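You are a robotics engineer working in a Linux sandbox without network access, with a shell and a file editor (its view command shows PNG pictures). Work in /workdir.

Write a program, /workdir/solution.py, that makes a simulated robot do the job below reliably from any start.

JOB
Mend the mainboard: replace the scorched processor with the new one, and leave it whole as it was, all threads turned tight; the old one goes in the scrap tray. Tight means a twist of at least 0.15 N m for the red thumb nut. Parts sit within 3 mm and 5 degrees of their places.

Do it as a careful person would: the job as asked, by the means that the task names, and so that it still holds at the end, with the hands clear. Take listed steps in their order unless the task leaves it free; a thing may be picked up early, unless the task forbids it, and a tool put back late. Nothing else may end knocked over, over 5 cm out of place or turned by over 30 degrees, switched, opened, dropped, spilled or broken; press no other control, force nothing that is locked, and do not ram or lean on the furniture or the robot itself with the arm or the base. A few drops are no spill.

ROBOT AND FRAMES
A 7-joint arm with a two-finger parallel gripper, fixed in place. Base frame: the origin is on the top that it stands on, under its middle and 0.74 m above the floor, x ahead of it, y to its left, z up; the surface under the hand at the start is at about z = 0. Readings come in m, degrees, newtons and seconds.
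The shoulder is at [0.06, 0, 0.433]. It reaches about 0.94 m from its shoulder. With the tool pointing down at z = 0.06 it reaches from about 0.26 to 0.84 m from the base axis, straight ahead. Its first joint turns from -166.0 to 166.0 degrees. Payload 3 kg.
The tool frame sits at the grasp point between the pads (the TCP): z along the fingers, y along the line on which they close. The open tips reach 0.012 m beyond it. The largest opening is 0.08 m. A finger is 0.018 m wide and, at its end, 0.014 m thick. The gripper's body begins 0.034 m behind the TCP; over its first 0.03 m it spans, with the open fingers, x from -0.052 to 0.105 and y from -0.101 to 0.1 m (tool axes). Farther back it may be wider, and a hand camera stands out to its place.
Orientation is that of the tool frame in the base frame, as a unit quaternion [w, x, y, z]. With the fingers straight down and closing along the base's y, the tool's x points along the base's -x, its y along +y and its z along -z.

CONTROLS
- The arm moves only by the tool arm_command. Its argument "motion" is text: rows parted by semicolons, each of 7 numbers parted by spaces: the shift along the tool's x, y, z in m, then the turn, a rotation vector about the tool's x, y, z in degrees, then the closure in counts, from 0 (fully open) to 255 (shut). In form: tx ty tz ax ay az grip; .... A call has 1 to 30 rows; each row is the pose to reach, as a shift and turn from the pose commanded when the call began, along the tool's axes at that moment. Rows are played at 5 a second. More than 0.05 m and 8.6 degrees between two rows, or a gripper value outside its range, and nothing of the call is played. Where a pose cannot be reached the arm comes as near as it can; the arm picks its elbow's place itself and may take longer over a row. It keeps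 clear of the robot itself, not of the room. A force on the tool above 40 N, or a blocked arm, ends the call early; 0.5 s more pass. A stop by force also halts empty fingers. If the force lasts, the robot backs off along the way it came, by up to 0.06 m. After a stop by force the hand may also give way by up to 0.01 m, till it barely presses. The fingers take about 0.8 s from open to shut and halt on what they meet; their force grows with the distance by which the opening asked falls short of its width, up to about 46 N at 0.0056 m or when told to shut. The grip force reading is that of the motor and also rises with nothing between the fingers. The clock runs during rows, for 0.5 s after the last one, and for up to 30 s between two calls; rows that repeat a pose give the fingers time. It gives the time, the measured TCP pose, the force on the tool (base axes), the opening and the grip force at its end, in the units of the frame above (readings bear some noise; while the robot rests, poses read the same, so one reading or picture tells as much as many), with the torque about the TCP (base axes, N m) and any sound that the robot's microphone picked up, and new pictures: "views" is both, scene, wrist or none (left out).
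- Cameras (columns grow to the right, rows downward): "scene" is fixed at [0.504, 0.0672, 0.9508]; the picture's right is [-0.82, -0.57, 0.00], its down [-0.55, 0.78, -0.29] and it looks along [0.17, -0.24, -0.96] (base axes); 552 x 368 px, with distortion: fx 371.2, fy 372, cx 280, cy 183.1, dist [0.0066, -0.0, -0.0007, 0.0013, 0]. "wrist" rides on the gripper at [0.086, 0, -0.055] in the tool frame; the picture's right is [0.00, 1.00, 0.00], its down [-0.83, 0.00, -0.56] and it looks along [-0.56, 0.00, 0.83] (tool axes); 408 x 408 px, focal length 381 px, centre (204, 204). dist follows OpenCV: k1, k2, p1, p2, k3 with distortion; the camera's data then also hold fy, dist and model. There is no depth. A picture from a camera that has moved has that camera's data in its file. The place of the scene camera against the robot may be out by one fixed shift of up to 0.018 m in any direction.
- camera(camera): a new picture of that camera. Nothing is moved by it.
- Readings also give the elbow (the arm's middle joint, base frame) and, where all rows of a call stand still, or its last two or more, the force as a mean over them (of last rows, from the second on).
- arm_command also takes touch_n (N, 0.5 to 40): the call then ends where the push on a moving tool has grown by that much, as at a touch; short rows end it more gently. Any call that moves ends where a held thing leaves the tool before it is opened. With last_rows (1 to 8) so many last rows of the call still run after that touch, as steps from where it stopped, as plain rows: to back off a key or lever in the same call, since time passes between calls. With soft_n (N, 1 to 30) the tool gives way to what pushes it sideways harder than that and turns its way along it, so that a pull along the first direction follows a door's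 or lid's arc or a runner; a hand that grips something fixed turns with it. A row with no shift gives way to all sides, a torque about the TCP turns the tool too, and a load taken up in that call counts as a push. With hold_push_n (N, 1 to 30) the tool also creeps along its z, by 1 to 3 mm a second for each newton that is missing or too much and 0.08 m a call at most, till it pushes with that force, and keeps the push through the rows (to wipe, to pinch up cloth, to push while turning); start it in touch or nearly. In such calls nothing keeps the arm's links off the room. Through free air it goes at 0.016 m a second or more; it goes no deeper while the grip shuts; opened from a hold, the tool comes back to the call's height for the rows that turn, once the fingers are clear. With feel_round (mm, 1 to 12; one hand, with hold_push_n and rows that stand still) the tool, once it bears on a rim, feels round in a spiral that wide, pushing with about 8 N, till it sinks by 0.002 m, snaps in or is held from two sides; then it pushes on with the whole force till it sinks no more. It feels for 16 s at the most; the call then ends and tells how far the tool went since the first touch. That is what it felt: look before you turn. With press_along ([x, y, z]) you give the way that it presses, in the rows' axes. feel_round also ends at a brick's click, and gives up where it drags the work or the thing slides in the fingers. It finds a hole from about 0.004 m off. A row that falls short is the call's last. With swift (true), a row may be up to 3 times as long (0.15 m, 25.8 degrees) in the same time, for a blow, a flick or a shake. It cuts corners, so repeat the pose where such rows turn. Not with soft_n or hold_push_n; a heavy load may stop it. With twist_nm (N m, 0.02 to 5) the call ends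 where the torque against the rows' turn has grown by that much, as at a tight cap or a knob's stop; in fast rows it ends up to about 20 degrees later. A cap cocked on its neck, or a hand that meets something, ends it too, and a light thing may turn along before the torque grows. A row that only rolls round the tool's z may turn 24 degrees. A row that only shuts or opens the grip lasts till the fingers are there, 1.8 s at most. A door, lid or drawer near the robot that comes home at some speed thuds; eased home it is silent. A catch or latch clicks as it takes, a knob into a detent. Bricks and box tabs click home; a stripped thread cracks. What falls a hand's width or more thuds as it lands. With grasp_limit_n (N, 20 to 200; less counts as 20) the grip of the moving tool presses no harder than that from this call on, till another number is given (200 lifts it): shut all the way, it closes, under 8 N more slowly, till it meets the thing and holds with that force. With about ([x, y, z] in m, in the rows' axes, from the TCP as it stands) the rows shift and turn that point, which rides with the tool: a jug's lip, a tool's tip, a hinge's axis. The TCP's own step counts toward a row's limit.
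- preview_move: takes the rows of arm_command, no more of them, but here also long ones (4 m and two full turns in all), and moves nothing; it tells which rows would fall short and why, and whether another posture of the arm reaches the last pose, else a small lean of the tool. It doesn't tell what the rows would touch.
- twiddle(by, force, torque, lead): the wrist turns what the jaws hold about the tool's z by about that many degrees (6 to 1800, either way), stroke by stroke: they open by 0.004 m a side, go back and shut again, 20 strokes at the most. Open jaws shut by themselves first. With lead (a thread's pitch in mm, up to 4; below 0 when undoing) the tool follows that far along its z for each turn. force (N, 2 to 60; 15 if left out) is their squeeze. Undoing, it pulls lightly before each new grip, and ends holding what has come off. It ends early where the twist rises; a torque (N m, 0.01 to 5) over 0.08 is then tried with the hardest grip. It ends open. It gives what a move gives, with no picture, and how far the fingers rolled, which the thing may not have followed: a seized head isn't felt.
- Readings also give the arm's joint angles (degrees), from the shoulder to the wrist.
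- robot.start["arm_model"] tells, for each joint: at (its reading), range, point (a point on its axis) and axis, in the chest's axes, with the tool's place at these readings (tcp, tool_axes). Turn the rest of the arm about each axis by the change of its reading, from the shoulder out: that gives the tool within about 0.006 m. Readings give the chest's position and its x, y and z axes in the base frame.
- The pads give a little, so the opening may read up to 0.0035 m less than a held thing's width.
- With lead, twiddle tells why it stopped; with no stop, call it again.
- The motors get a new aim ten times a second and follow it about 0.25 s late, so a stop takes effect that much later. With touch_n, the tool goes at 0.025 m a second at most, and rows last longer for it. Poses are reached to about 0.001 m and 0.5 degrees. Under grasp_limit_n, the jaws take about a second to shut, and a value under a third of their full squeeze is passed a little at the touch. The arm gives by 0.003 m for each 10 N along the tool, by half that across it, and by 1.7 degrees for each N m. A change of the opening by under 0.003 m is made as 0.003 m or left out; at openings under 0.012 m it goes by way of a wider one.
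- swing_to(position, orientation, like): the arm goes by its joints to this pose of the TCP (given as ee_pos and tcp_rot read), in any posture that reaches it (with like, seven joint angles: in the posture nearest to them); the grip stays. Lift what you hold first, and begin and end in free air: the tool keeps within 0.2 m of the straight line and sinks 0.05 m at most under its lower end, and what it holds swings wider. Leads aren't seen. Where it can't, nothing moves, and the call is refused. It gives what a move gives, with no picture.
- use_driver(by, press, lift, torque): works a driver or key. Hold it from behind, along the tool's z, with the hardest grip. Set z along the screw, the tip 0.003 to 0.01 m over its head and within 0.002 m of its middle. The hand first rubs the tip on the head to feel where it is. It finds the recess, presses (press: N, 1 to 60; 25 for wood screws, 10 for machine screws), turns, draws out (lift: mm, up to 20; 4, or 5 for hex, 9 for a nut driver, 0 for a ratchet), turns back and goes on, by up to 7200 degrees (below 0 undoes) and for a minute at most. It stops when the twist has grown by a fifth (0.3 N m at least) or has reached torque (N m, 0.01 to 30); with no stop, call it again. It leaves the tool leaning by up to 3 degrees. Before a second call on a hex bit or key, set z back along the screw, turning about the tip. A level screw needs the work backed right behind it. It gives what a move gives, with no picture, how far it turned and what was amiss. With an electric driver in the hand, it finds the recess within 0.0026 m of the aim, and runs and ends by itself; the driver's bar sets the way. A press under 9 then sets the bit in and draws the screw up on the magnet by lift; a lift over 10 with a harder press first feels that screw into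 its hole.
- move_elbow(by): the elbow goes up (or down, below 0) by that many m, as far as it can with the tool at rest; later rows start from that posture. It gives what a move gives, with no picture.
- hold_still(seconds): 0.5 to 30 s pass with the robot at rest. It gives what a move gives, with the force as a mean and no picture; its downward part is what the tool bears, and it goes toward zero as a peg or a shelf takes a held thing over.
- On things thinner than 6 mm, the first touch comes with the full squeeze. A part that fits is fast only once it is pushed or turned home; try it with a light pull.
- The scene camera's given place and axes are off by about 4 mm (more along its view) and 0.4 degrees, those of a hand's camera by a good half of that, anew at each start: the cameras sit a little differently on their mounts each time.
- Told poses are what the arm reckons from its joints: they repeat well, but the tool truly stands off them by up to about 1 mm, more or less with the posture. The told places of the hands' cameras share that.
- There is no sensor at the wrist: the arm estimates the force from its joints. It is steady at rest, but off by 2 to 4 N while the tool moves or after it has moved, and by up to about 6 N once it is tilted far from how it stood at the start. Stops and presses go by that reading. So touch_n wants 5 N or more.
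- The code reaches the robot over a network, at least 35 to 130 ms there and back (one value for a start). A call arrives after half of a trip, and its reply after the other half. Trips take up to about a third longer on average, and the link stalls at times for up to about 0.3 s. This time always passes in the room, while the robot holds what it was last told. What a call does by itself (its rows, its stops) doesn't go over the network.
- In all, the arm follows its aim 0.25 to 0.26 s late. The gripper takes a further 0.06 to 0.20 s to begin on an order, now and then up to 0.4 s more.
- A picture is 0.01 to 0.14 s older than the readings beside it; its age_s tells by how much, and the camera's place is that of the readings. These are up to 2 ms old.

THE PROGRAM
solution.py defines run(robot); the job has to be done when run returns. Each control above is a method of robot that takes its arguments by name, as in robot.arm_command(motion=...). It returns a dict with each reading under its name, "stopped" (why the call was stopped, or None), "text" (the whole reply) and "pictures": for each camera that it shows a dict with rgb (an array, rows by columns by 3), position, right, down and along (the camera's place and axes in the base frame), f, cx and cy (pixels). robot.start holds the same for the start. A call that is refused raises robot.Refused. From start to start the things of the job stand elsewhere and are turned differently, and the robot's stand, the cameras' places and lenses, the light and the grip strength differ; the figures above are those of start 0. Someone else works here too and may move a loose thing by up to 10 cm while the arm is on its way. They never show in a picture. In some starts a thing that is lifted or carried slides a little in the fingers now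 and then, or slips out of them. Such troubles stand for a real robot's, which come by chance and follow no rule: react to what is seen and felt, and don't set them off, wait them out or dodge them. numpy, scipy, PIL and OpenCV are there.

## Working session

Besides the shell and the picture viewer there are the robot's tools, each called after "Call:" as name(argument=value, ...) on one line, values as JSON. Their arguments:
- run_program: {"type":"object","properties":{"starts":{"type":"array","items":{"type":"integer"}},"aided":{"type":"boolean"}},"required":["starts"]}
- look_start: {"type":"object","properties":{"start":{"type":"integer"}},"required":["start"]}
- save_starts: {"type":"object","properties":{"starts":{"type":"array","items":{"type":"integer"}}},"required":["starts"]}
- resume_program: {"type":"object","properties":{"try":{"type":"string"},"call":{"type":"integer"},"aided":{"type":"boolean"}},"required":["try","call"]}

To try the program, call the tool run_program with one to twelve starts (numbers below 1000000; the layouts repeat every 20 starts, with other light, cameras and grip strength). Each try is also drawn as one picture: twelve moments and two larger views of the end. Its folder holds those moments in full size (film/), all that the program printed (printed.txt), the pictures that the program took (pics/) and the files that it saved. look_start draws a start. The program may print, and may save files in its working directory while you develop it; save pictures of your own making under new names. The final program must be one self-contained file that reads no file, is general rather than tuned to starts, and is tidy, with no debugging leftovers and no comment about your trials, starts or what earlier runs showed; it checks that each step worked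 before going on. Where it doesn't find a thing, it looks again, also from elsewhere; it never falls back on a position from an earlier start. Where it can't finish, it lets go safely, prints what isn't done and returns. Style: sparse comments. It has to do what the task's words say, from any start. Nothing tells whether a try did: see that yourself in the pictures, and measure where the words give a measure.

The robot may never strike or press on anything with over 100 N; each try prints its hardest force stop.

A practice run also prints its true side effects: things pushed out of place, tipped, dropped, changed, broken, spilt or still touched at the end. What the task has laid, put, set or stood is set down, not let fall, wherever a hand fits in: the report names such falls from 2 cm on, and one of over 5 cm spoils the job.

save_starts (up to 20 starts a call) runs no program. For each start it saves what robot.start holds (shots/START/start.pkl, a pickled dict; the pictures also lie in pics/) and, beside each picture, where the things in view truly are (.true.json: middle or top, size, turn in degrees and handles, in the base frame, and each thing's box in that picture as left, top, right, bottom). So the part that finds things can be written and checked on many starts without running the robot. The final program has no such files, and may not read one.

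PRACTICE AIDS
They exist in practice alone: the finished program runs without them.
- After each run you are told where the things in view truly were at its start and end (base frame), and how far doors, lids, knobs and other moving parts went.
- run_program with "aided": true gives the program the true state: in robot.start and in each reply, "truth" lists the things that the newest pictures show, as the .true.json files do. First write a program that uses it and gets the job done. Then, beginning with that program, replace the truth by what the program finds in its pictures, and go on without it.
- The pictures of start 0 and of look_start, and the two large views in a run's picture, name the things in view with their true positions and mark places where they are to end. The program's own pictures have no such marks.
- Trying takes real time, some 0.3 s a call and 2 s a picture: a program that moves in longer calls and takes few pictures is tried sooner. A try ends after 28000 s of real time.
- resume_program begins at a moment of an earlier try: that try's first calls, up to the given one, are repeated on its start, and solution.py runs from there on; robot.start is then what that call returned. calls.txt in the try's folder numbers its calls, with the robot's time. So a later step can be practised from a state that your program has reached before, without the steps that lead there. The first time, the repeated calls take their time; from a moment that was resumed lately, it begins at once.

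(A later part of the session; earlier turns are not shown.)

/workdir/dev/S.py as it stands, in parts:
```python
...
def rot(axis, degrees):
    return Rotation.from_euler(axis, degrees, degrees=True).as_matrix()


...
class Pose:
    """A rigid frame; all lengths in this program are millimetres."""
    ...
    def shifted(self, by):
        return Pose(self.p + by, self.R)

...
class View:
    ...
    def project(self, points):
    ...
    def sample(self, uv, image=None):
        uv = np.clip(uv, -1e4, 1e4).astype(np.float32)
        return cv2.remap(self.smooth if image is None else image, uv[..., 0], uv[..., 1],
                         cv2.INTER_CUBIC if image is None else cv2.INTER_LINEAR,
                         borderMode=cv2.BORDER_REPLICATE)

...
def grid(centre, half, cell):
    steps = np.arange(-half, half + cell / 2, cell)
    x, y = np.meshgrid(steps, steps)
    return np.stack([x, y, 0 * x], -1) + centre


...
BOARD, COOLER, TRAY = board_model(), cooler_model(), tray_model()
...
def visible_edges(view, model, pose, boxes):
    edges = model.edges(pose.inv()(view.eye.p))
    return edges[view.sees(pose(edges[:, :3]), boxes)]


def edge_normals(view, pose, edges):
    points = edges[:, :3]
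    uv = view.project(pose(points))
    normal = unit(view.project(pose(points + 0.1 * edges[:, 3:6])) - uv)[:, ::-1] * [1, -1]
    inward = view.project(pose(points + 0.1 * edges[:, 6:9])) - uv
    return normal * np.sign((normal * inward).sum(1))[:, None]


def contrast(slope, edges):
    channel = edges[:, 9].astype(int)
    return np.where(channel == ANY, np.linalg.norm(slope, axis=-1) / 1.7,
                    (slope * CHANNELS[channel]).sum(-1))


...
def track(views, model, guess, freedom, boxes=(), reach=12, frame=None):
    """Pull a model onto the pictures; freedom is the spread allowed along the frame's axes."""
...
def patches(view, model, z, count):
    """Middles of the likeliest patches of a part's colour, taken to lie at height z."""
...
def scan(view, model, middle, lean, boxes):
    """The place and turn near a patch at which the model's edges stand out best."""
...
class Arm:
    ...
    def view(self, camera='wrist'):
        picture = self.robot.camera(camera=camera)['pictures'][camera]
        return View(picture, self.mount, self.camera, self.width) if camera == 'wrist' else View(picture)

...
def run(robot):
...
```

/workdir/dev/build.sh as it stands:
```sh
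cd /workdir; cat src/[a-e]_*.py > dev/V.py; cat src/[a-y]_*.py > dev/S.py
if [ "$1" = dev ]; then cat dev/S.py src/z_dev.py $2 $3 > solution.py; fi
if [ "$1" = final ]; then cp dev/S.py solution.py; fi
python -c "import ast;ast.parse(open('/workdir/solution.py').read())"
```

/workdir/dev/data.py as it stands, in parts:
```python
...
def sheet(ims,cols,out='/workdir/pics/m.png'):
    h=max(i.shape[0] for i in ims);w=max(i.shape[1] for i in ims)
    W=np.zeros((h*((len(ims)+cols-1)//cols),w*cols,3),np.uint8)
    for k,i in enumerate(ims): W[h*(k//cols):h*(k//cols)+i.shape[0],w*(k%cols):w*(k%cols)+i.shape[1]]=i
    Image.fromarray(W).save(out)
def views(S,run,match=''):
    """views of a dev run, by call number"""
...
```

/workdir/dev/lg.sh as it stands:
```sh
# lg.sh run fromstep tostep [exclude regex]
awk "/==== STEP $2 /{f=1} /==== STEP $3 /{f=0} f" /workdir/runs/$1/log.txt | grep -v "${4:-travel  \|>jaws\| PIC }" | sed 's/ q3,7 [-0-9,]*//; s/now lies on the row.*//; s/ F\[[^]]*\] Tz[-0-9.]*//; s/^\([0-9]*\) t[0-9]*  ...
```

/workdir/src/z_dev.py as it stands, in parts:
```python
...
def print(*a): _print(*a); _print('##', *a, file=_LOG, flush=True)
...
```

```bash
cd /workdir; sed -n 147,240p runs/015_start50/log.txt | cut -c1-200; ls runs/015_start50 runs/015_start50/pics | head -80
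```

```text
94 t510 remove_cooler>park>set_down>travel  [ 566.8 -298.3   68. ] y-39.0 tl0.4 F[1.3, 2.8, 0.0] Tz0.07 w0.0/27.3 q3,7 -8,-1 stopped in row 8: the held thing left the tool; the commanded pose is now t
## Mishap: the part slipped out of the fingers
95 t511 recover>jaws  [ 566.8 -298.2   67.8] y-38.9 tl0.4 F[-0.2, 2.1, 0.4] Tz0.05 w36.0/0.1 q3,7 -8,-1 
96 t512 remove_cooler>get_hold_of>pick>jaws  [ 566.8 -298.2   67.7] y-38.9 tl0.4 F[-0.2, 2.1, 0.5] Tz0.05 w64.0/0.0 q3,7 -8,-1 
97 t515 remove_cooler>get_hold_of>pick>locate>sightings>wide_views>gaze>travel  [ 494.8 -261.7  189.4] y-27.9 tl0.2 F[0.6, 0.1, -0.4] Tz0.07 w64.0/0.0 q3,7 -10,-8 
98 PIC wrist remove_cooler>get_hold_of>pick>locate>sightings>wide_views>gaze>view
      T finned cooler [ 522. -278.   42.] 152.0 18 [0.021, 0.063]
      T scorched processor [ 480. -252.   24.] 180.0 0 [0.022, 0.027]
99 t520 remove_cooler>get_hold_of>pick>locate>sightings>gaze>travel  [ 524.4 -239.6  177.6] y-89.0 tl0.1 F[0.7, 2.9, 0.0] Tz-0.05 w64.0/0.0 q3,7 -20,49 
100 PIC wrist remove_cooler>get_hold_of>pick>locate>sightings>gaze>view
      fit cross_bearing COOLER 0.36/264 [ 501.56 -275.68   49.05] y3.27 tl0.5 d [-0.91  0.74  0.05  0.23 -0.46 -0.38] *17/23 first 0.23
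      fit cross_bearing COOLER 0.30/262 [ 501.15 -274.59   49.78] y3.19 tl5.4 d [-0.34  1.11  0.73  5.13 -0.1  -0.13]
101 t525 remove_cooler>get_hold_of>pick>locate>sightings>wide_views>gaze>travel  [ 423.2 -225.4  369.7] y-27.9 tl5.0 F[0.1, 2.4, -0.2] Tz-0.07 w64.0/0.0 q3,7 -22,2 
102 PIC wrist remove_cooler>get_hold_of>pick>locate>sightings>wide_views>gaze>view
      fit search COOLER 0.59/262 [ 510.18 -280.28    0.09] y141.74 tl0.0 d [-0.02 -1.11  0.09 -0.   -0.    1.37]
      fit search COOLER 0.46/159 [691.53 -91.52  -0.  ] y63.55 tl0.0 d [-0.67  0.04 -0.   -0.    0.   -2.34]
103 t530 remove_cooler>get_hold_of>pick>locate>sightings>gaze>raise_elbow {'by': 0.2} [ 423.3 -225.4  369.7] y-27.9 tl5.0 F[0.1, 2.3, -0.1] Tz-0.07 w64.0/0.1 q3,7 -22,2 out of reach, approached as far
104 t534 remove_cooler>get_hold_of>pick>locate>sightings>gaze>travel  [ 507.8 -226.6  177.2] y-88.7 tl0.3 F[1.6, -1.4, -0.4] Tz0.01 w64.0/0.0 q3,7 -19,50 
105 PIC wrist remove_cooler>get_hold_of>pick>locate>sightings>gaze>view
      fit cross_bearing COOLER 0.60/188 [ 506.95 -276.14   11.52] y140.31 tl1.2 d [ 0.34  2.31  1.51 -1.02 -0.59 -1.43] *4/23 first 0.46
      fit cross_bearing COOLER 0.59/193 [ 506.26 -276.71   11.44] y140.05 tl3.8 d [ 0.17  0.88 -0.08  3.09  0.34 -0.19]
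106 t537 remove_cooler>get_hold_of>pick>locate>measure>travel  [ 507.1 -276.7   86.2] y-39.9 tl0.2 F[-0.4, 0.0, -0.4] Tz0.01 w64.0/0.0 q3,7 -4,1 
107 PIC wrist remove_cooler>get_hold_of>pick>locate>measure>view
      fit measure COOLER 0.44/162 [ 506.81 -276.52   11.01] y-39.70 tl1.5 d [ 0.3   0.5  -0.42  0.02 -1.47  0.25] *0/25 first 0.44
108 t542 remove_cooler>get_hold_of>pick>locate>sightings>gaze>travel  [670.2 -42.3 177.7] y-67.7 tl0.0 F[1.1, -0.6, 0.9] Tz-0.02 w64.0/0.0 q3,7 -13,56 
109 PIC wrist remove_cooler>get_hold_of>pick>locate>sightings>gaze>view
      fit cross_bearing COOLER 0.28/238 [ 639.77 -105.8    60.71] y63.10 tl0.6 d [-0.51  0.25 -0.29 -0.45  0.43 -0.45] *21/23 first 0.27
      fit cross_bearing COOLER 0.34/239 [ 638.98 -105.91   61.4 ] y62.10 tl4.3 d [-0.46  0.66  0.68  3.55  1.51 -0.91]
110 t546 remove_cooler>get_hold_of>pick>locate>sightings>wide_views>gaze>travel  [ 586.4 -144.3  299.7] y-97.9 tl0.3 F[2.8, 1.8, 0.5] Tz-0.01 w64.0/0.0 q3,7 -26,77 
111 PIC wrist remove_cooler>get_hold_of>pick>locate>sightings>wide_views>gaze>view
      fit search COOLER 0.56/265 [ 498.27 -287.14   -0.  ] y175.08 tl0.0 d [-0.67 -0.16 -0.   -0.   -0.    0.33]
      fit search COOLER 0.55/116 [ 691.07 -103.25   -0.02] y60.40 tl0.0 d [ 0.79 -0.61 -0.02  0.   -0.    0.23]
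112 t550 remove_cooler>get_hold_of>pick>locate>sightings>gaze>raise_elbow {'by': 0.2} [ 586.5 -144.3  299.7] y-97.9 tl0.3 F[2.8, 1.8, 0.5] Tz-0.01 w64.0/0.1 q3,7 -26,77 out of reach, approached as far
113 t553 remove_cooler>get_hold_of>pick>locate>sightings>gaze>travel  [ 497.8 -233.7  177.4] y-90.2 tl0.2 F[0.3, 1.3, -0.6] Tz0.05 w64.0/0.0 q3,7 -22,49 
114 PIC wrist remove_cooler>get_hold_of>pick>locate>sightings>gaze>view
      fit cross_bearing COOLER 0.38/230 [ 501.69 -281.01    9.68] y175.84 tl0.4 d [ 0.12 -0.84 -0.32  0.02 -0.39  0.76] *4/23 first 0.30
      fit cross_bearing COOLER 0.44/230 [ 501.65 -280.84    9.89] y176.37 tl1.8 d [ 0.06 -0.17  0.21 -0.9   1.19  0.52]
115 t555 remove_cooler>get_hold_of>pick>locate>sightings>gaze>raise_elbow {'by': 0.2} [ 497.8 -233.7  177.4] y-90.2 tl0.2 F[0.1, 1.3, -0.6] Tz0.05 w64.0/0.0 q3,7 -22,49 out of reach, approached as far
116 t558 remove_cooler>get_hold_of>pick>locate>sightings>gaze>travel  [669.9 -53.7 177.2] y-68.4 tl0.1 F[0.0, -0.6, -0.2] Tz0.01 w64.0/0.0 q3,7 -14,55 
117 PIC wrist remove_cooler>get_hold_of>pick>locate>sightings>gaze>view
      fit cross_bearing COOLER 0.24/258 [ 691.19 -103.16   -2.12] y61.35 tl0.6 d [-0.25  0.16 -0.12  0.4   0.38  0.95] *0/23 first 0.24
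      fit cross_bearing COOLER 0.33/258 [ 690.77 -104.33   -5.44] y61.46 tl3.1 d [-1.23 -0.22 -3.31  2.42  1.03  0.13]
118 t564 remove_cooler>get_hold_of>pick>locate>sightings>wide_views>gaze>travel  [ 495.3 -436.8  300. ] y62.1 tl0.3 F[1.3, 0.8, 0.4] Tz-0.08 w64.0/0.0 q3,7 -3,-108 
119 PIC wrist remove_cooler>get_hold_of>pick>locate>sightings>wide_views>gaze>view
      fit search COOLER 0.56/260 [ 506.84 -258.88   -0.04] y17.72 tl0.0 d [-0.15  0.37 -0.04 -0.    0.    0.53]
120 t573 remove_cooler>get_hold_of>pick>locate>sightings>gaze>travel  [ 503.1 -205.6  177.2] y-87.1 tl0.2 F[1.1, -0.1, 0.7] Tz0.17 w64.0/0.0 q3,7 -18,51 
121 t574 remove_cooler>get_hold_of>pick>locate>sightings>gaze>travel  [ 502.9 -205.6  177. ] y-87.1 tl0.1 F[1.1, -0.3, 1.1] Tz0.16 w64.0/0.0 q3,7 -19,51 
122 PIC wrist remove_cooler>get_hold_of>pick>locate>sightings>gaze>view
      fit cross_bearing COOLER 0.36/248 [ 504.37 -265.21    6.79] y18.61 tl0.6 d [-1.59 -1.   -0.21  0.26 -0.49  0.89] *3/23 first 0.23
      fit cross_bearing COOLER 0.43/244 [ 504.52 -265.29    6.58] y18.79 tl2.7 d [ 0.12 -0.13 -0.21 -2.78  0.12  0.21]
123 t578 remove_cooler>get_hold_of>pick>locate>sightings>wide_views>gaze>travel  [ 387.3 -205.9  300. ] y-27.7 tl4.7 F[1.1, 0.7, 0.9] Tz-0.05 w64.0/0.0 q3,7 -22,2 
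124 PIC wrist remove_cooler>get_hold_of>pick>locate>sightings>wide_views>gaze>view
      fit search COOLER 0.55/256 [ 522.85 -285.42   -0.03] y2.46 tl0.0 d [-0.2  -0.15 -0.03  0.    0.   -0.41]
      fit search COOLER 0.54/145 [665.58 -96.7   -0.04] y90.78 tl0.0 d [-0.73  0.96 -0.04  0.    0.   -0.9 ]
125 t583 remove_cooler>get_hold_of>pick>locate>sightings>gaze>raise_elbow {'by': 0.2} [ 387.3 -205.9  300. ] y-27.8 tl4.7 F[1.1, 0.8, 0.9] Tz-0.05 w64.0/0.1 q3,7 -22,2 out of reach, approached as far 
126 t586 remove_cooler>get_hold_of>pick>locate>sightings>gaze>travel  [ 520.8 -231.8  177. ] y-88.7 tl0.0 F[-0.1, -0.1, 3.6] Tz0.08 w64.0/0.1 q3,7 -19,50 
127 PIC wrist remove_cooler>get_hold_of>pick>locate>sightings>gaze>view
      fit cross_bearing COOLER 0.40/262 [ 491.76 -266.77   52.4 ] y3.34 tl0.7 d [ 0.68  0.31  0.4  -0.38 -0.55  0.89] *18/23 first 0.25
      fit cross_bearing COOLER 0.40/264 [ 492.   -267.06   52.03] y2.80 tl3.0 d [ 0.21 -0.3  -0.38 -2.55  0.85 -0.53]
128 t590 remove_cooler>get_hold_of>pick>locate>sightings>gaze>travel  [644.9 -47.1 176.6] y-68.1 tl0.2 F[0.1, -1.2, 1.1] Tz0.1 w64.0/0.0 q3,7 -12,56 
129 PIC wrist remove_cooler>get_hold_of>pick>locate>sightings>gaze>view
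      fit cross_bearing COOLER 0.25/254 [667.19 -95.01  -2.16] y88.27 tl0.4 d [-0.34  1.46 -0.16 -0.38  0.2  -2.51] *0/23 first 0.25
      fit cross_bearing COOLER 0.32/254 [665.82 -94.04   0.46] y88.70 tl3.2 d [0.91 1.41 2.62 2.87 0.49 0.47]
130 t594 remove_cooler>get_hold_of>pick>locate>sightings>gaze>travel  [ 679.3 -170.9  177. ] y-77.7 tl0.2 F[-0.2, -0.5, 0.7] Tz0.02 w64.0/0.0 q3,7 -14,53 
131 PIC wrist remove_cooler>get_hold_of>pick>locate>sightings>gaze>view
      fit cross_bearing COOLER 0.25/258 [ 696.03 -226.31   -2.01] y49.99 tl0.3 d [ 2.01 -2.44 -0.01  0.09  0.28 -3.15] *0/23 first 0.25
      fit cross_bearing COOLER 0.31/258 [ 695.84 -226.62   -2.26] y50.10 tl2.3 d [-0.35 -0.05 -0.24  2.   -0.26  0.11]
132 t598 remove_cooler>get_hold_of>pick>locate>sightings>wide_views>gaze>travel  [ 459.  -230.6  300.1] y7.5 tl0.3 F[1.4, 1.1, 1.1] Tz0.01 w64.0/0.0 q3,7 -12,-36 
133 PIC wrist remove_cooler>get_hold_of>pick>locate>sightings>wide_views>gaze>view
      fit search COOLER 0.46/261 [ 515.11 -285.13   -0.21] y6.76 tl0.0 d [ 0.87 -0.78 -0.21  0.    0.    1.03]
134 t606 remove_cooler>get_hold_of>pick>locate>sightings>gaze>travel  [ 513.3 -231.8  176.7] y-88.9 tl0.3 F[1.0, 1.4, -0.5] Tz0.06 w64.0/0.1 q3,7 -16,52 
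135 PIC wrist remove_cooler>get_hold_of>pick>locate>sightings>gaze>view
      fit cross_bearing COOLER 0.40/267 [ 500.41 -280.97   33.69] y6.49 tl1.1 d [ 0.43 -0.61 -0.31 -0.06  1.13 -0.27] *12/23 first 0.28
      fit cross_bearing COOLER 0.48/265 [ 500.19 -280.27   33.95] y6.12 tl5.2 d [-0.14  0.72  0.25  5.08 -0.39 -0.29]
136 t609 remove_cooler>get_hold_of>pick>locate>sightings>gaze>travel  [ 484.8 -155.8  177.4] y-83.1 tl0.1 F[0.3, 0.7, 0.9] Tz0.07 w64.0/0.1 q3,7 -15,54 
137 PIC wrist remove_cooler>get_hold_of>pick>locate>sightings>gaze>view
      fit cross_bearing COOLER 0.34/250 [ 470.68 -216.04   59.84] y134.43 tl0.9 d [ 0.2  -2.08 -1.16  0.81 -0.41  0.44] *21/23 first 0.29
      fit cross_bearing COOLER 0.31/248 [ 470.96 -215.66   60.28] y134.16 tl3.4 d [ 0.08 -0.48  0.43 -2.46 -0.37 -0.24]
138 t613 remove_cooler>get_hold_of>pick>locate>sightings>wide_views>gaze>travel  [ 414.3 -272.4  300.2] y-47.9 tl0.1 F[0.2, 1.5, 1.8] Tz0.1 w64.0/0.1 q3,7 -24,13 
139 PIC wrist remove_cooler>get_hold_of>pick>locate>sightings>wide_views>gaze>view
      fit search COOLER 0.51/260 [ 515.82 -281.33   -0.13] y5.93 tl0.0 d [-0.08  0.17 -0.13  0.   -0.    0.2 ]
      fit search COOLER 0.52/108 [ 696.58 -230.65    0.  ] y79.23 tl0.0 d [ 0.55 -0.01  0.    0.   -0.   -3.85]
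140 t618 remove_cooler>get_hold_of>pick>locate>sightings>gaze>raise_elbow {'by': 0.2} [ 414.4 -272.3  300.2] y-48.0 tl0.1 F[0.2, 1.5, 1.8] Tz0.1 w64.0/0.1 q3,7 -24,13 out of reach, approached as far a
141 t621 remove_cooler>get_hold_of>pick>locate>sightings>gaze>travel  [ 684.7 -178.3  177.1] y-78.1 tl0.2 F[-0.4, -0.3, 0.3] Tz0.03 w64.0/0.2 q3,7 -15,53 
142 PIC wrist remove_cooler>get_hold_of>pick>locate>sightings>gaze>view
      fit cross_bearing COOLER 0.28/254 [ 695.15 -230.37   -1.77] y82.34 tl1.3 d [-3.14  0.93  0.22 -1.06  0.78  3.11] *0/23 first 0.28
      fit cross_bearing COOLER 0.35/254 [ 694.24 -231.36   -3.64] y82.03 tl4.3 d [-1.07  0.75 -1.89  2.89  1.31 -0.21]
143 t624 remove_cooler>get_hold_of>pick>locate>sightings>gaze>travel  [ 513.1 -227.5  176.5] y-88.4 tl0.3 F[0.7, 1.0, 0.1] Tz-0.03 w64.0/0.1 q3,7 -20,50 
144 PIC wrist remove_cooler>get_hold_of>pick>locate>sightings>gaze>view
      fit cross_bearing COOLER 0.37/262 [ 492.76 -271.62   49.15] y6.68 tl0.4 d [ 0.69 -1.26  0.15 -0.04  0.4   0.75] *17/23 first 0.23
      fit cross_bearing COOLER 0.46/264 [ 492.81 -272.22   49.59] y5.86 tl3.4 d [-0.02 -0.6   0.44 -2.99  1.12 -0.87]
145 t628 remove_cooler>get_hold_of>pick>locate>sightings>gaze>travel  [ 435.4 -549.6  188. ] y-114.2 tl1.5 F[-1.4, 5.3, 1.3] Tz0.24 w63.6/0.1 q3,7 -25,42 stops so far: 1, the hardest at 40 N | stopped
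## Mishap: stopped in row 12: the force on the tool passed its limit at 40 N (the readings are from after the stop); the commanded pose is now the measured one
146 t630 remove_cooler>get_hold_of>pick>locate>sightings>wide_views>gaze>raise_elbow {'by': 0.2} [ 435.3 -548.3  188.6] y-114.5 tl1.5 F[0.2, 2.7, 2.9] Tz0.1 w63.9/0.1 q3,7 -17,47 out of reach, approac
runs/015_start50:
calls.txt
film
film.png
log.txt
pics
printed.txt
solution.py
states.json
views.json

runs/015_start50/pics:
000_scene.json
000_scene.png
000_wrist.json
000_wrist.png
002_scene.json
002_scene.png
005_wrist.json
005_wrist.png
009_wrist.json
009_wrist.png
012_wrist.json
012_wrist.png
014_wrist.json
014_wrist.png
017_wrist.json
017_wrist.png
021_wrist.json
021_wrist.png
025_wrist.json
025_wrist.png
036_wrist.json
036_wrist.png
046_wrist.json
046_wrist.png
058_wrist.json
058_wrist.png
065_wrist.json
065_wrist.png
068_wrist.json
068_wrist.png
077_wrist.json
077_wrist.png
086_wrist.json
086_wrist.png
096_wrist.json
096_wrist.png
103_wrist.json
103_wrist.png
107_wrist.json
107_wrist.png
117_wrist.json
117_wrist.png
119_wrist.json
119_wrist.png
122_wrist.json
122_wrist.png
125_wrist.json
125_wrist.png
127_wrist.json
127_wrist.png
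129_wrist.json
129_wrist.png
131_wrist.json
131_wrist.png
135_wrist.json
135_wrist.png
138_wrist.json
138_wrist.png
140_wrist.json
140_wrist.png
143_wrist.json
143_wrist.png
145_wrist.json
145_wrist.png
149_wrist.json
149_wrist.png
151_wrist.json
151_wrist.png
```

```bash
cd /workdir; sh dev/lg.sh 015_start38 7 9 'XXX' | head -120
```

```text
==== STEP 7 at call 166
167 pick>jaws [ 629.2 -300.1 101.8] y-90.4 tl0.1 w36.0/0.0 
168 measure>travel [ 650.9 -425.2 88.5] y-89.9 tl0.3 w36.0/0.0 
169 PIC wrist fit_nut>get_hold_of>pick>locate>measure>view
 fit measure NUT 0.95/96 [ 649.79 -423.76 -0.03] y-90.10 tl0.0 d [-0.89 -0.82 -0. 0. -0. 0.05] *0/1 first 0.95
170 pick>close_on [ 650.4 -423.8 62.9] y-89.9 tl0.3 w36.0/0.0 
171 close_on>feel {'touch_n': 7} [ 650.2 -424.1 45.7] y-89.9 tl0.3 w36.0/0.2 
172 close_on>feel {'touch_n': 5} [ 650.3 -423.7 33.6] y-89.9 tl0.3 w36.0/0.1 
173 take>grasp {'grasp_limit_n': 30} [ 650.3 -423.7 33.5] y-89.9 tl0.3 w21.3/25.2 
174 take>rise {'touch_n': 12} [ 649.7 -423.7 48.3] y-89.9 tl0.3 w21.3/24.3 
175 over_board>travel [ 579.6 -299.1 97.6] y4.2 tl0.3 w21.3/24.3 
176 PIC wrist fit_nut>insert>over_board>view
 T red thumb nut [ 581. -299. 83.] 18.0 0 [0.064, 0.102]
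 fit watch_board BOARD 0.96/211 [ 629.3 -299.96 -0.03] y-0.53 tl0.0 d [-0. 0.17 0. 0. 0. -0.01] *0/1 first 0.96
 fit watch_load NUT 0.87/64 [ 580.94 -298.49 64.1 ] y4.02 tl0.3 d [-0.76 0.71 -0.02 -0.01 0.03 -0. ] grip [-0.94 0.72 33.51] *0/1 first 0.87
177 t674 fit_nut>insert [ 578.8 -300. 84.2] y4.2 tl0.3 w21.3/24.5 
178 insert>feel {'touch_n': 5} [ 578.2 -299.6 69.8] y4.2 tl0.3 w21.3/24.6 stopped in row 16: TOUCH 
179 release>jaws [ 579.2 -300.4 70.1] y4.7 tl0.3 w36.0/0.0 
180 release>rise [ 578.6 -300.1 104.7] y4.7 tl0.3 w36.0/0.0 
181 over_board>travel [ 579.4 -299.3 121.7] y2.7 tl0.3 w36.0/0.0 
182 PIC wrist fit_nut>engage>over_board>view
 T processor [ 629. -300. 24.] 179.0 0 [0.022, 0.027]
 T finned cooler [ 630. -301. 40.] 179.0 0 [0.027, 0.054]
 T red thumb nut [ 579. -300. 55.] 18.0 0 [0.036, 0.074]
 T mainboard [ 629. -293. 20.] 179.0 0 [0.0, 0.041]
 fit watch_board BOARD 0.98/258 [ 628.47 -299.59 -0.03] y-0.87 tl0.0 d [-0.83 0.36 0. 0. -0. -0.35] *0/1 first 0.98
 fit engage NUT 0.79/97 [ 578.47 -298.91 36.21] y-0.87 tl0.0 d [-0.01 -0.08 4.54 0. -0. -0. ] *0/3 first 0.79
183 engage>close_on [ 578.3 -298.9 103. ] y2.3 tl0.3 w36.0/0.0 
184 close_on>feel {'touch_n': 7} [ 578.4 -298.7 85.1] y2.3 tl0.3 w36.0/0.1 
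185 close_on>feel {'touch_n': 5} [ 578.7 -298.7 73.1] y2.3 tl0.3 w36.0/0.0 
186 t751 fit_nut>twiddle {'by': 1800, 'lead': 0.7, 'force': 20, 'torque': 0.08} [ 578.6 -299.7 69.6] y-169.0 tl0.5 w34.3/0.0 fingers rolled: 1070.0 | strokes: 7
187 engage>jaws [ 578.7 -299.6 69.5] y-169.0 tl0.5 w37.1/0.1 
188 over_board>travel [ 578.8 -298.6 116.8] y-12.6 tl0.3 w37.1/0.0 
189 over_board>travel [ 579.1 -299.2 122. ] y2.6 tl0.3 w37.1/0.0 
190 PIC wrist fit_nut>engage>over_board>view
 T red thumb nut [ 579. -300. 53.] 28.0 0 [0.034, 0.072]
 fit watch_board BOARD 0.97/260 [ 628.3 -299.49 -0.03] y-0.93 tl0.0 d [-0.18 0.1 0. 0. -0. -0.05] *0/1 first 0.97
 fit engage NUT 0.78/95 [ 578.3 -298.78 33.98] y-0.93 tl0.0 d [-0. -0.1 2.31 0. 0. -0. ] *0/3 first 0.78
191 engage>close_on [ 578.7 -298.5 99.8] y2.6 tl0.3 w37.1/0.1 
192 close_on>feel {'touch_n': 7} [ 578.4 -298.6 83. ] y2.6 tl0.3 w37.1/0.1 
193 close_on>feel {'touch_n': 5} [ 578.4 -298.7 70.2] y2.6 tl0.3 w37.1/0.1 
194 t835 fit_nut>twiddle {'by': np.float64(1217.8850478611341), 'lead': 0.7, 'force': 20, 'torque': 0.08} [ 577.6 -298.9 66.9] y-47.0 tl0.5 w34.3/0.0 fingers rolled: 950.0 | strokes: 8
195 engage>jaws [ 577.6 -299. 66.9] y-47.0 tl0.5 w37.4/0.1 
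196 over_board>travel [ 578.2 -298.6 122.4] y2.6 tl0.2 w37.4/0.0 
197 PIC wrist fit_nut>engage>over_board>view
 T processor [ 628. -300. 24.] 179.0 0 [0.022, 0.027]
 T finned cooler [ 629. -301. 40.] 179.0 0 [0.027, 0.054]
 T red thumb nut [ 578. -299. 51.] 158.0 0 [0.032, 0.07]
 T mainboard [ 628. -292. 20.] 179.0 0 [0.0, 0.041]
 fit watch_board BOARD 0.98/267 [ 627.26 -299.35 -0.03] y-1.26 tl0.0 d [-1.04 0.12 -0. 0. -0. -0.33] *0/1 first 0.98
 fit engage NUT 0.77/96 [ 577.33 -298.3 31.68] y-1.26 tl0.0 d [ 0.05 -0.04 0.01 0. -0. 0. ] *0/3 first 0.77
198 engage>close_on [ 577.3 -298.4 98.6] y2.6 tl0.3 w37.4/0.1 
199 close_on>feel {'touch_n': 7} [ 577.2 -298.5 81.8] y2.6 tl0.2 w37.4/0.1 
200 close_on>feel {'touch_n': 5} [ 577.2 -298.6 68.5] y2.6 tl0.2 w37.4/0.1 
## Done: screw on the first nut
==== STEP 8 at call 200
201 measure>travel [ 584. -424.4 88.6] y-90.6 tl0.2 w37.4/0.2 
202 PIC wrist fit_nut>get_hold_of>pick>locate>measure>view
 T red thumb nut [ 664. -408. 10.] 99.0 81 [-0.007, 0.027]
 fit measure NUT 0.00/96 [ 583.67 -424.72 -0.03] y-90.74 tl0.0 d [0. 0. 0. 0. 0. 0.] *0/25 first 0.00
203 gaze>travel [ 518.7 -378.2 190. ] y-36.2 tl0.2 w37.4/0.1 
204 PIC wrist fit_nut>get_hold_of>pick>locate>sightings>wide_views>gaze>view
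 fit search NUT 0.67/87 [ 595.3 -294.01 0.02] y-0.00 tl0.0 d [ 0.28 -0.26 0.02 -0. 0. -0. ]
 fit search NUT 0.57/99 [ 588.43 -295.65 7.78] y11.32 tl82.0 d [ 1.26 -0.66 0.12 -0. -0. 4.03]
 fit search NUT 0.92/116 [ 645.13 -410.92 7.25] y12.14 tl82.0 d [-0.42 1.17 -0.41 -0. 0. -2.45]
205 gaze>travel [ 668.9 -352.9 161.1] y-91.1 tl0.2 w37.4/0.0 
206 PIC wrist fit_nut>get_hold_of>pick>locate>sightings>gaze>view
 fit cross_bearing NUT 0.96/122 [ 644.55 -412.71 4.28] y12.35 tl81.5 d [-3.64 -0.57 0.48 0.1 -0.46 0.21] *2/23 first 0.48
 fit cross_bearing NUT 0.93/123 [ 644.69 -411.1 6.75] y12.26 tl81.8 d [-2.37 1.54 0.84 0. 0.25 -0.58]
207 measure>travel [ 644.9 -411.5 95. ] y13.1 tl0.0 w37.4/0.0 
208 PIC wrist fit_nut>get_hold_of>pick>locate>measure>view
 fit measure NUT 0.93/115 [ 645.02 -411.18 7.06] y12.63 tl81.7 d [-0.26 -0.15 0.35 -0.37 -0.07 -0.02] *0/1 first 0.93
209 close_on>travel [ 677.2 -406. 61.3] y13.4 tl15.8 w37.4/0.0 out of reach, approached as far as the arm can: row 5 (row 5: the arm is stretched; short by 0.011 m and 5.0 degrees)
## Mishap: a pose was out of reach
210 measure>travel [ 645.3 -411.2 95.4] y14.0 tl0.3 w37.4/0.1 
211 PIC wrist fit_nut>get_hold_of>pick>locate>measure>view
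 fit measure NUT 0.95/116 [ 646.2 -411.25 5.16] y12.63 tl80.6 d [ 2.05 -0.3 0.85 -0.01 -1.08 0.01] *0/1 first 0.95
212 close_on>travel [ 683.5 -406.4 46.2] y13.8 tl11.6 w37.4/0.1 
213 close_on>feel {'touch_n': 7} [ 680.9 -405.9 29.3] y13.8 tl11.6 w37.4/0.1 
214 close_on>feel {'touch_n': 5} [ 677.4 -404.7 16.4] y13.8 tl11.6 w37.4/0.1 
215 take>grasp {'grasp_limit_n': 30} [ 677.5 -404.7 16.2] y13.8 tl11.6 w20.6/24.1 
216 take>rise {'touch_n': 12} [ 677.5 -404.4 31.1] y13.8 tl11.6 w20.6/23.9 
217 over_board>travel [ 627.4 -299. 110.1] y88.5 tl0.3 w20.6/24.1 
218 PIC wrist fit_nut>get_hold_of>stand_up>over_board>view
 T red thumb nut [ 627. -312. 101.] 167.0 72 [0.081, 0.121]
 fit watch_board BOARD 0.90/287 [ 627.96 -299.51 -0.03] y-1.26 tl0.0 d [ 0.7 -0.14 0. 0. -0. -0.01] *0/1 first 0.90
219 set_down>travel [ 629. -281.4 96.5] y88.7 tl11.2 w20.6/24.2 
220 PIC wrist fit_nut>get_hold_of>stand_up>set_down>view
 T red thumb nut [ 629. -296. 90.] 174.0 83 [0.073, 0.108]
 fit watch_load NUT 0.93/77 [ 627.67 -314.04 89.39] y87.83 tl84.7 d [ 1.87 0.75 -3.44 -0.01 2.95 0.2 ] grip [31.97 0.86 13.44] *12/20 first 0.54
221 stand_up>set_down [ 629.7 -280.2 96.1] y89.0 tl8.5 w20.6/24.0 
222 set_down>feel {'touch_n': 7} [ 630.1 -280.5 82.2] y89.1 tl8.4 w20.6/24.0 
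223 set_down>feel {'touch_n': 5} [ 629.9 -280.6 70.7] y89.0 tl8.6 w20.6/24.4 stopped in row 15: TOUCH 
224 set_down>feel {'touch_n': 5} [ 630.3 -280.8 70.3] y89.0 tl8.6 w20.6/24.3 stopped in row 4: TOUCH 
225 release>jaws [ 629.8 -279.8 70. ] y89.0 tl8.6 w25.9/0.0 
226 get_hold_of>stand_up {'touch_n': 10} [ 629.7 -280.1 71.2] y88.6 tl54.0 w25.9/0.1 
227 take>grasp {'grasp_limit_n': 30} [ 629.8 -279.7 70. ] y88.6 tl54.0 w21.0/24.8 
228 take>rise {'touch_n': 12} [ 629.6 -279.6 85.1] y88.6 tl54.0 w21.0/24.6 
229 set_down>travel [ 629.1 -303.4 114.3] y88.7 tl27.8 w21.0/24.0 
230 PIC wrist fit_nut>get_hold_of>stand_up>set_down>view
 T red thumb nut [ 629. -299. 98.] 153.0 0 [0.079, 0.118]
 fit watch_load NUT 0.80/86 [ 628.89 -298.24 79.98] y82.23 tl1.3 d [-0.22 0.49 -1.4 0. -1.42 -0.04] grip [12.22 0.48 32.18] *11/20 first 0.65
231 stand_up>set_down [ 628.9 -303.4 114.5] y88.7 tl26.6 w21.0/24.5 
232 set_down>feel {'touch_n': 7} [ 629.5 -303.2 100.9] y88.7 tl26.6 w21.0/24.2 
233 set_down>feel {'touch_n': 5} [ 629.6 -303.2 88.6] y88.7 tl26.6 w21.0/24.8 stopped in row 16: TOUCH 
234 release>jaws [ 629.6 -303.2 88.5] y88.7 tl26.7 w36.0/0.0 
235 release>rise [ 629. -302.6 123.1] y88.7 tl26.6 w36.0/0.0 
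236 measure>travel [ 629.2 -299.4 142.8] y82.5 tl0.0 w36.0/0.1 
237 PIC wrist fit_nut>get_hold_of>pick>locate>measure>view
 T red thumb nut [ 630. -299. 73.] 153.0 0 [0.054, 0.092]
 fit measure NUT 0.84/97 [ 628.96 -298.49 54.03] y81.76 tl0.0 d [ 1.19 0.37 -0. -0. -0. -0.45] *0/1 first 0.84
238 pick>close_on [ 629.1 -298.9 116.3] y81.9 tl0.1 w36.0/0.0 
239 close_on>feel {'touch_n': 7} [ 629. -298.6 100.1] y82.0 tl0.1 w36.0/0.0 
240 close_on>feel {'touch_n': 5} [ 628.5 -298.2 86.9] y82.0 tl0.1 w36.0/0.2 
241 take>grasp {'grasp_limit_n': 30} [ 628.5 -298.2 86.9] y81.8 tl0.2 w21.0/24.6 
242 take>rise {'touch_n': 12} [ 628.7 -298.5 102.1] y81.8 tl0.2 w21.0/24.3 
243 over_board>travel [ 677.5 -300.5 97.7] y4.7 tl0.2 w21.0/24.7 
244 PIC wrist fit_nut>insert>over_board>view
 T red thumb nut [ 677. -301. 84.] 76.0 0 [0.064, 0.103]
 fit watch_board BOARD 0.97/188 [ 627.35 -299.21 -0.03] y-1.25 tl0.0 d [-0.61 0.29 0. 0. -0. 0.02] *0/1 first 0.97
```

```bash
cd /workdir/dev; sh build.sh; cat > t20.py <<'E'
import S, data, numpy as np
V=data.views(S,'015_start50','gaze|measure')
data.sheet([V[k].rgb.astype(np.uint8) for k in (98,100,102,107,119,139)],3)
E
python t20.py; nproc; free -g
```

```text
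2
               total        used        free      shared  buff/cache   available
Mem:               3           0           3           0           0           3
Swap:              0           0           0
```

View /workdir/pics/m.png

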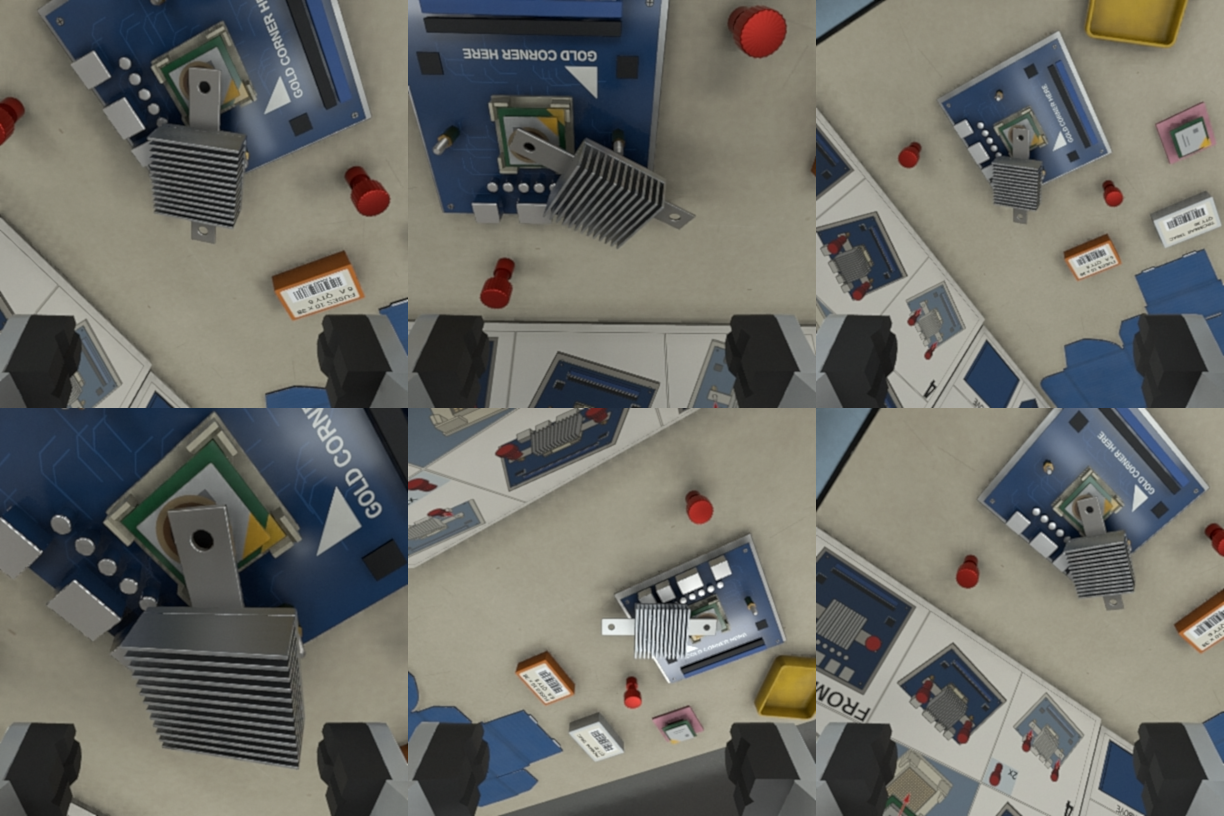

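```bash
cd /workdir/dev; cp -r ../src ../src_v3; cat > t21.py <<'E'
import S, data, numpy as np, time
from S import *
np.set_printoptions(suppress=True, precision=1, linewidth=200)
def scan2(view, model, middle, lean, boxes):
    grain = max(1.4, model.radius / 24)
    pixels = max(1.0, 0.5 * grain * view.focal[0] / np.linalg.norm(middle - view.eye.p))
    image = cv2.GaussianBlur(view.rgb, (0, 0), 0.7 * pixels)
    shifts = grid(0, 21, grain).reshape(-1, 1, 3)
    found=[]
    for spin in np.arange(0, model.period if lean else 1, 30):
      record=-np.inf; f=None
      for yaw in np.arange(0, 360 if lean else model.period, np.degrees(grain / model.radius)):
        pose = Pose(middle, rot('z', yaw) @ rot('y', lean) @ rot('z', spin)) @ Pose(-model.middle)
        edges = visible_edges(view, model, pose, boxes)
        edges = edges[::len(edges) // 120 + 1]
        if len(edges) < 15:
            continue
        uv = view.project(pose(edges[:, :3]) + shifts)
        across = pixels * edge_normals(view, pose, edges)
        slope = view.sample(uv + across, image) - view.sample(uv - across, image)
        merit = np.tanh(contrast(slope, edges) / 15).sum(1) / (len(edges) + 10)
        if merit.max() > record:
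            record, f = merit.max(), pose.shifted(shifts[merit.argmax(), 0])
      if f: found.append((record,f))
    return found
V=data.views(S,'015_start50','gaze|measure')
for k in (98,102,111,119):
    v=V[k]; print('view',k)
    for m in patches(v,COOLER,45,2):
        for lean in (15,30):
            t=time.time()
            for r,p in scan2(v,COOLER,m,lean,[]):
                mm=track([v],COOLER,p,(8,8,8,8,8,5),[],4,Pose(p(COOLER.middle)))
                print('  ',m,lean,f'{r:.2f} {mm.score:.2f}',mm.pose.p,f'{mm.pose.yaw:.0f} {mm.pose.tilt:.0f}')
            print(time.time()-t)
E
python t21.py
```

```text
view 98
   [ 518.3 -275.8   45. ] 15 0.61 0.55 [ 521.2 -284.1   17.4] 164 15
   [ 518.3 -275.8   45. ] 15 0.54 0.52 [ 526.5 -277.    16. ] 151 13
   [ 518.3 -275.8   45. ] 15 0.56 0.55 [ 514.9 -281.9   19.2] 155 13
   [ 518.3 -275.8   45. ] 15 0.52 0.49 [ 506.9 -275.    19.3] -27 17
   [ 518.3 -275.8   45. ] 15 0.71 0.77 [ 528.1 -275.2   18.5] -27 20
   [ 518.3 -275.8   45. ] 15 0.59 0.60 [ 521.8 -280.    18.3] -12 18
11.15595269203186
   [ 518.3 -275.8   45. ] 30 0.54 0.35 [ 521.3 -279.2   21.4] -32 32
   [ 518.3 -275.8   45. ] 30 0.57 0.45 [ 527.3 -284.1   16.9] -22 29
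   [ 518.3 -275.8   45. ] 30 0.55 0.54 [ 514.2 -278.2   19.2] 152 26
   [ 518.3 -275.8   45. ] 30 0.52 0.46 [ 510.1 -268.7   21.9] 144 29
   [ 518.3 -275.8   45. ] 30 0.52 0.52 [ 520.6 -274.6   23.5] -5 28
   [ 518.3 -275.8   45. ] 30 0.53 0.42 [ 513.6 -264.4   21.9] -4 33
9.464186668395996
   [ 651.3 -243.2   45. ] 15 0.34 0.41 [ 671.2 -232.2   15.2] 35 13
   [ 651.3 -243.2   45. ] 15 0.37 0.37 [ 676.5 -235.8   20.3] -126 14
   [ 651.3 -243.2   45. ] 15 0.32 0.31 [ 683.8 -235.8   16. ] -127 16
   [ 651.3 -243.2   45. ] 15 0.32 0.37 [ 677.8 -240.9   19.3] -143 17
   [ 651.3 -243.2   45. ] 15 0.33 0.33 [ 676.6 -223.2   14.5] 42 11
   [ 651.3 -243.2   45. ] 15 0.32 0.38 [ 670.4 -222.6   20.6] 63 13
9.240135192871094
   [ 651.3 -243.2   45. ] 30 0.40 0.38 [ 648.6 -249.2   21.2] -28 31
   [ 651.3 -243.2   45. ] 30 0.36 0.41 [ 658.7 -241.9   20.3] -31 30
   [ 651.3 -243.2   45. ] 30 0.35 0.29 [ 675.  -244.2   15.2] -40 28
   [ 651.3 -243.2   45. ] 30 0.34 0.27 [ 683.7 -245.2   16.8] -28 31
   [ 651.3 -243.2   45. ] 30 0.34 0.40 [ 667.7 -247.5   21. ] -141 29
   [ 651.3 -243.2   45. ] 30 0.38 0.46 [ 656.6 -255.6   17.5] 150 28
9.449169874191284
view 102
   [ 517.1 -276.5   45. ] 15 0.54 0.73 [ 523.9 -285.4   11.7] 163 16
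   [ 517.1 -276.5   45. ] 15 0.55 0.73 [ 525.1 -286.     9.9] 163 17
   [ 517.1 -276.5   45. ] 15 0.53 0.72 [ 532.3 -279.9    5.2] 150 11
   [ 517.1 -276.5   45. ] 15 0.64 0.95 [ 524.2 -273.3   27.9] -29 18
   [ 517.1 -276.5   45. ] 15 0.56 0.75 [ 524.4 -273.6   23.2] -26 23
   [ 517.1 -276.5   45. ] 15 0.55 0.65 [ 522.3 -278.9   18.3] -12 19
7.147846698760986
   [ 517.1 -276.5   45. ] 30 0.61 0.66 [ 506.1 -276.4   24.4] -12 31
   [ 517.1 -276.5   45. ] 30 0.52 0.68 [ 519.5 -283.8   18.4] 153 32
   [ 517.1 -276.5   45. ] 30 0.52 0.58 [ 516.3 -285.2   26. ] 159 36
   [ 517.1 -276.5   45. ] 30 0.50 0.65 [ 511.5 -277.1   20.5] 149 29
   [ 517.1 -276.5   45. ] 30 0.48 0.77 [ 531.1 -277.    14.5] -23 26
   [ 517.1 -276.5   45. ] 30 0.52 0.53 [ 498.6 -278.5   17.1] -170 28
8.064642429351807
   [ 657.1 -115.5   45. ] 15 0.36 0.36 [ 672.2 -121.2   17.7] 42 16
   [ 657.1 -115.5   45. ] 15 0.38 0.42 [ 672.8 -119.6   16. ] 40 20
   [ 657.1 -115.5   45. ] 15 0.35 0.55 [681.9 -98.1  13.2] -65 8
   [ 657.1 -115.5   45. ] 15 0.34 0.57 [662.  -97.1  25.7] -87 19
   [ 657.1 -115.5   45. ] 15 0.33 0.51 [668.4 -97.3  19.3] -90 17
   [ 657.1 -115.5   45. ] 15 0.33 0.39 [ 672.1 -122.1   17. ] -132 18
9.651857137680054
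   [ 657.1 -115.5   45. ] 30 0.37 0.50 [ 658.4 -126.8   20.1] 41 30
   [ 657.1 -115.5   45. ] 30 0.38 0.53 [ 649.7 -122.8   26. ] 39 36
   [ 657.1 -115.5   45. ] 30 0.39 0.56 [669.6 -86.9  19.2] -86 35
   [ 657.1 -115.5   45. ] 30 0.40 0.50 [668.2 -97.3  20. ] -89 21
   [ 657.1 -115.5   45. ] 30 0.35 0.38 [ 670.4 -134.7   22. ] -125 27
   [ 657.1 -115.5   45. ] 30 0.36 0.32 [ 679.6 -114.1   18.8] -138 30
9.042781591415405
view 111
   [ 523.  -270.4   45. ] 15 0.50 0.69 [ 524.8 -271.8   19.7] 153 16
   [ 523.  -270.4   45. ] 15 0.48 0.53 [ 524.4 -280.    15.1] 156 14
   [ 523.  -270.4   45. ] 15 0.53 0.72 [ 524.8 -268.6   27.6] 151 7
   [ 523.  -270.4   45. ] 15 0.53 0.88 [ 523.8 -272.    29.7] -29 13
   [ 523.  -270.4   45. ] 15 0.57 0.68 [ 526.1 -272.3   17.9] -32 17
   [ 523.  -270.4   45. ] 15 0.52 0.69 [ 526.7 -270.6   21.6] -28 11
9.413631916046143
   [ 523.  -270.4   45. ] 30 0.49 0.51 [ 504.6 -272.1   24.7] -80 32
   [ 523.  -270.4   45. ] 30 0.52 0.56 [ 510.9 -265.3   24.6] -87 29
   [ 523.  -270.4   45. ] 30 0.45 0.45 [ 522.6 -252.6   27. ] -92 29
   [ 523.  -270.4   45. ] 30 0.50 0.71 [ 521.1 -276.5   29.4] 150 13
   [ 523.  -270.4   45. ] 30 0.55 0.72 [ 525.9 -265.8   26.2] -27 27
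   [ 523.  -270.4   45. ] 30 0.51 0.69 [ 526.6 -271.3   24.3] -10 30
11.290740728378296
   [ 350.3 -587.8   45. ] 15 0.43 0.43 [ 357.3 -583.5   16.3] -19 15
   [ 350.3 -587.8   45. ] 15 0.42 0.49 [ 346.7 -585.7   16.3] 30 10
   [ 350.3 -587.8   45. ] 15 0.43 0.34 [ 365.6 -584.    20.6] -109 15
   [ 350.3 -587.8   45. ] 15 0.45 0.52 [ 340.7 -587.4   20.2] 113 17
   [ 350.3 -587.8   45. ] 15 0.44 0.42 [ 374.1 -573.8   20.9] -1 26
   [ 350.3 -587.8   45. ] 15 0.43 0.49 [ 347.8 -584.6   17. ] -149 9
9.043384552001953
   [ 350.3 -587.8   45. ] 30 0.66 0.84 [ 336.3 -588.5   24.9] -116 23
   [ 350.3 -587.8   45. ] 30 0.57 0.68 [ 338.9 -576.3   21.2] -104 31
   [ 350.3 -587.8   45. ] 30 0.73 0.70 [ 373.9 -569.9   21.9] -46 33
   [ 350.3 -587.8   45. ] 30 0.61 0.69 [ 383.2 -554.1   22.2] -34 30
   [ 350.3 -587.8   45. ] 30 0.55 0.64 [ 381.4 -557.4   21.6] 5 31
   [ 350.3 -587.8   45. ] 30 0.60 0.91 [ 326.1 -594.6   23.3] 55 31
7.477915525436401
view 119
   [ 507.  -288.2   45. ] 15 0.70 0.58 [ 514.3 -273.    20.2] 37 18
   [ 507.  -288.2   45. ] 15 0.69 0.65 [ 515.4 -283.5   18.6] -23 19
   [ 507.  -288.2   45. ] 15 0.80 0.90 [ 526.5 -270.2   24.5] -25 17
   [ 507.  -288.2   45. ] 15 0.74 0.93 [ 525.  -272.5   27.8] -28 14
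   [ 507.  -288.2   45. ] 15 0.63 0.61 [ 522.1 -281.2   17.5] 162 13
   [ 507.  -288.2   45. ] 15 0.67 0.67 [ 512.  -283.4   16.5] 156 14
10.825160264968872
   [ 507.  -288.2   45. ] 30 0.69 0.49 [ 515.2 -277.    16.9] 32 31
   [ 507.  -288.2   45. ] 30 0.72 0.46 [ 494.9 -270.1   18. ] 29 30
   [ 507.  -288.2   45. ] 30 0.68 0.85 [ 527.3 -270.6   27.2] -27 34
   [ 507.  -288.2   45. ] 30 0.80 0.94 [ 525.1 -272.4   28. ] -29 17
   [ 507.  -288.2   45. ] 30 0.61 0.69 [ 509.5 -288.3   24.8] 159 31
   [ 507.  -288.2   45. ] 30 0.59 0.59 [ 509.5 -291.8   24.3] 161 33
8.695057392120361
   [ 663.3 -157.5   45. ] 15 0.43 0.43 [ 677.7 -159.8   16.3] -73 16
   [ 663.3 -157.5   45. ] 15 0.39 0.48 [ 683.9 -160.7   17.3] -99 16
   [ 663.3 -157.5   45. ] 15 0.39 0.44 [ 669.8 -153.3   14. ] -97 14
   [ 663.3 -157.5   45. ] 15 0.37 0.51 [ 673.4 -172.1   18.5] -88 10
   [ 663.3 -157.5   45. ] 15 0.44 0.47 [ 674.3 -170.8   19.5] 100 15
   [ 663.3 -157.5   45. ] 15 0.42 0.46 [ 665.9 -157.8   14.5] 103 15
9.479075193405151
   [ 663.3 -157.5   45. ] 30 0.44 0.43 [ 665.  -153.6   21.8] 72 32
   [ 663.3 -157.5   45. ] 30 0.43 0.36 [ 652.1 -158.    22.8] 120 32
   [ 663.3 -157.5   45. ] 30 0.46 0.42 [ 643.2 -150.1   19. ] 139 26
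   [ 663.3 -157.5   45. ] 30 0.40 0.38 [ 670.9 -176.5   22. ] 102 33
   [ 663.3 -157.5   45. ] 30 0.50 0.47 [ 674.  -160.8   17. ] 111 28
   [ 663.3 -157.5   45. ] 30 0.40 0.48 [ 672.3 -171.7   19.9] 140 32
9.127125978469849
```

```bash
cd /workdir/dev; cat > t22.py <<'E'
import S, data, numpy as np, time, cProfile, pstats
from S import *
V=data.views(S,'015_start50','gaze|measure')
v=V[102]; m=patches(v,COOLER,45,1)[0]
cProfile.run('scan(v,COOLER,m,15,[])','/tmp/p'); pstats.Stats('/tmp/p').sort_stats('tottime').print_stats(10)
E
python t22.py | head -24 | cut -c1-150
```

```text
Thu Dec 24 02:48:17 2026    /tmp/p

         34499 function calls (34491 primitive calls) in 1.516 seconds

   Ordered by: internal time
   List reduced from 128 to 10 due to restriction <10>

   ncalls  tottime  percall  cumtime  percall filename:lineno(function)
      630    0.426    0.001    0.426    0.001 /workdir/dev/S.py:167(project)
     3284    0.403    0.000    0.403    0.000 {method 'reduce' of 'numpy.ufunc' objects}
      252    0.232    0.001    0.232    0.001 {remap}
        1    0.216    0.216    1.516    1.516 /workdir/dev/S.py:481(scan)
      126    0.041    0.000    0.422    0.003 /workdir/dev/S.py:376(contrast)
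      252    0.027    0.000    0.075    0.000 /workdir/dev/S.py:123(hidden)
      378    0.024    0.000    0.024    0.000 {method 'astype' of 'numpy.ndarray' objects}
      252    0.017    0.000    0.021    0.000 /workdir/dev/S.py:19(rot)
```

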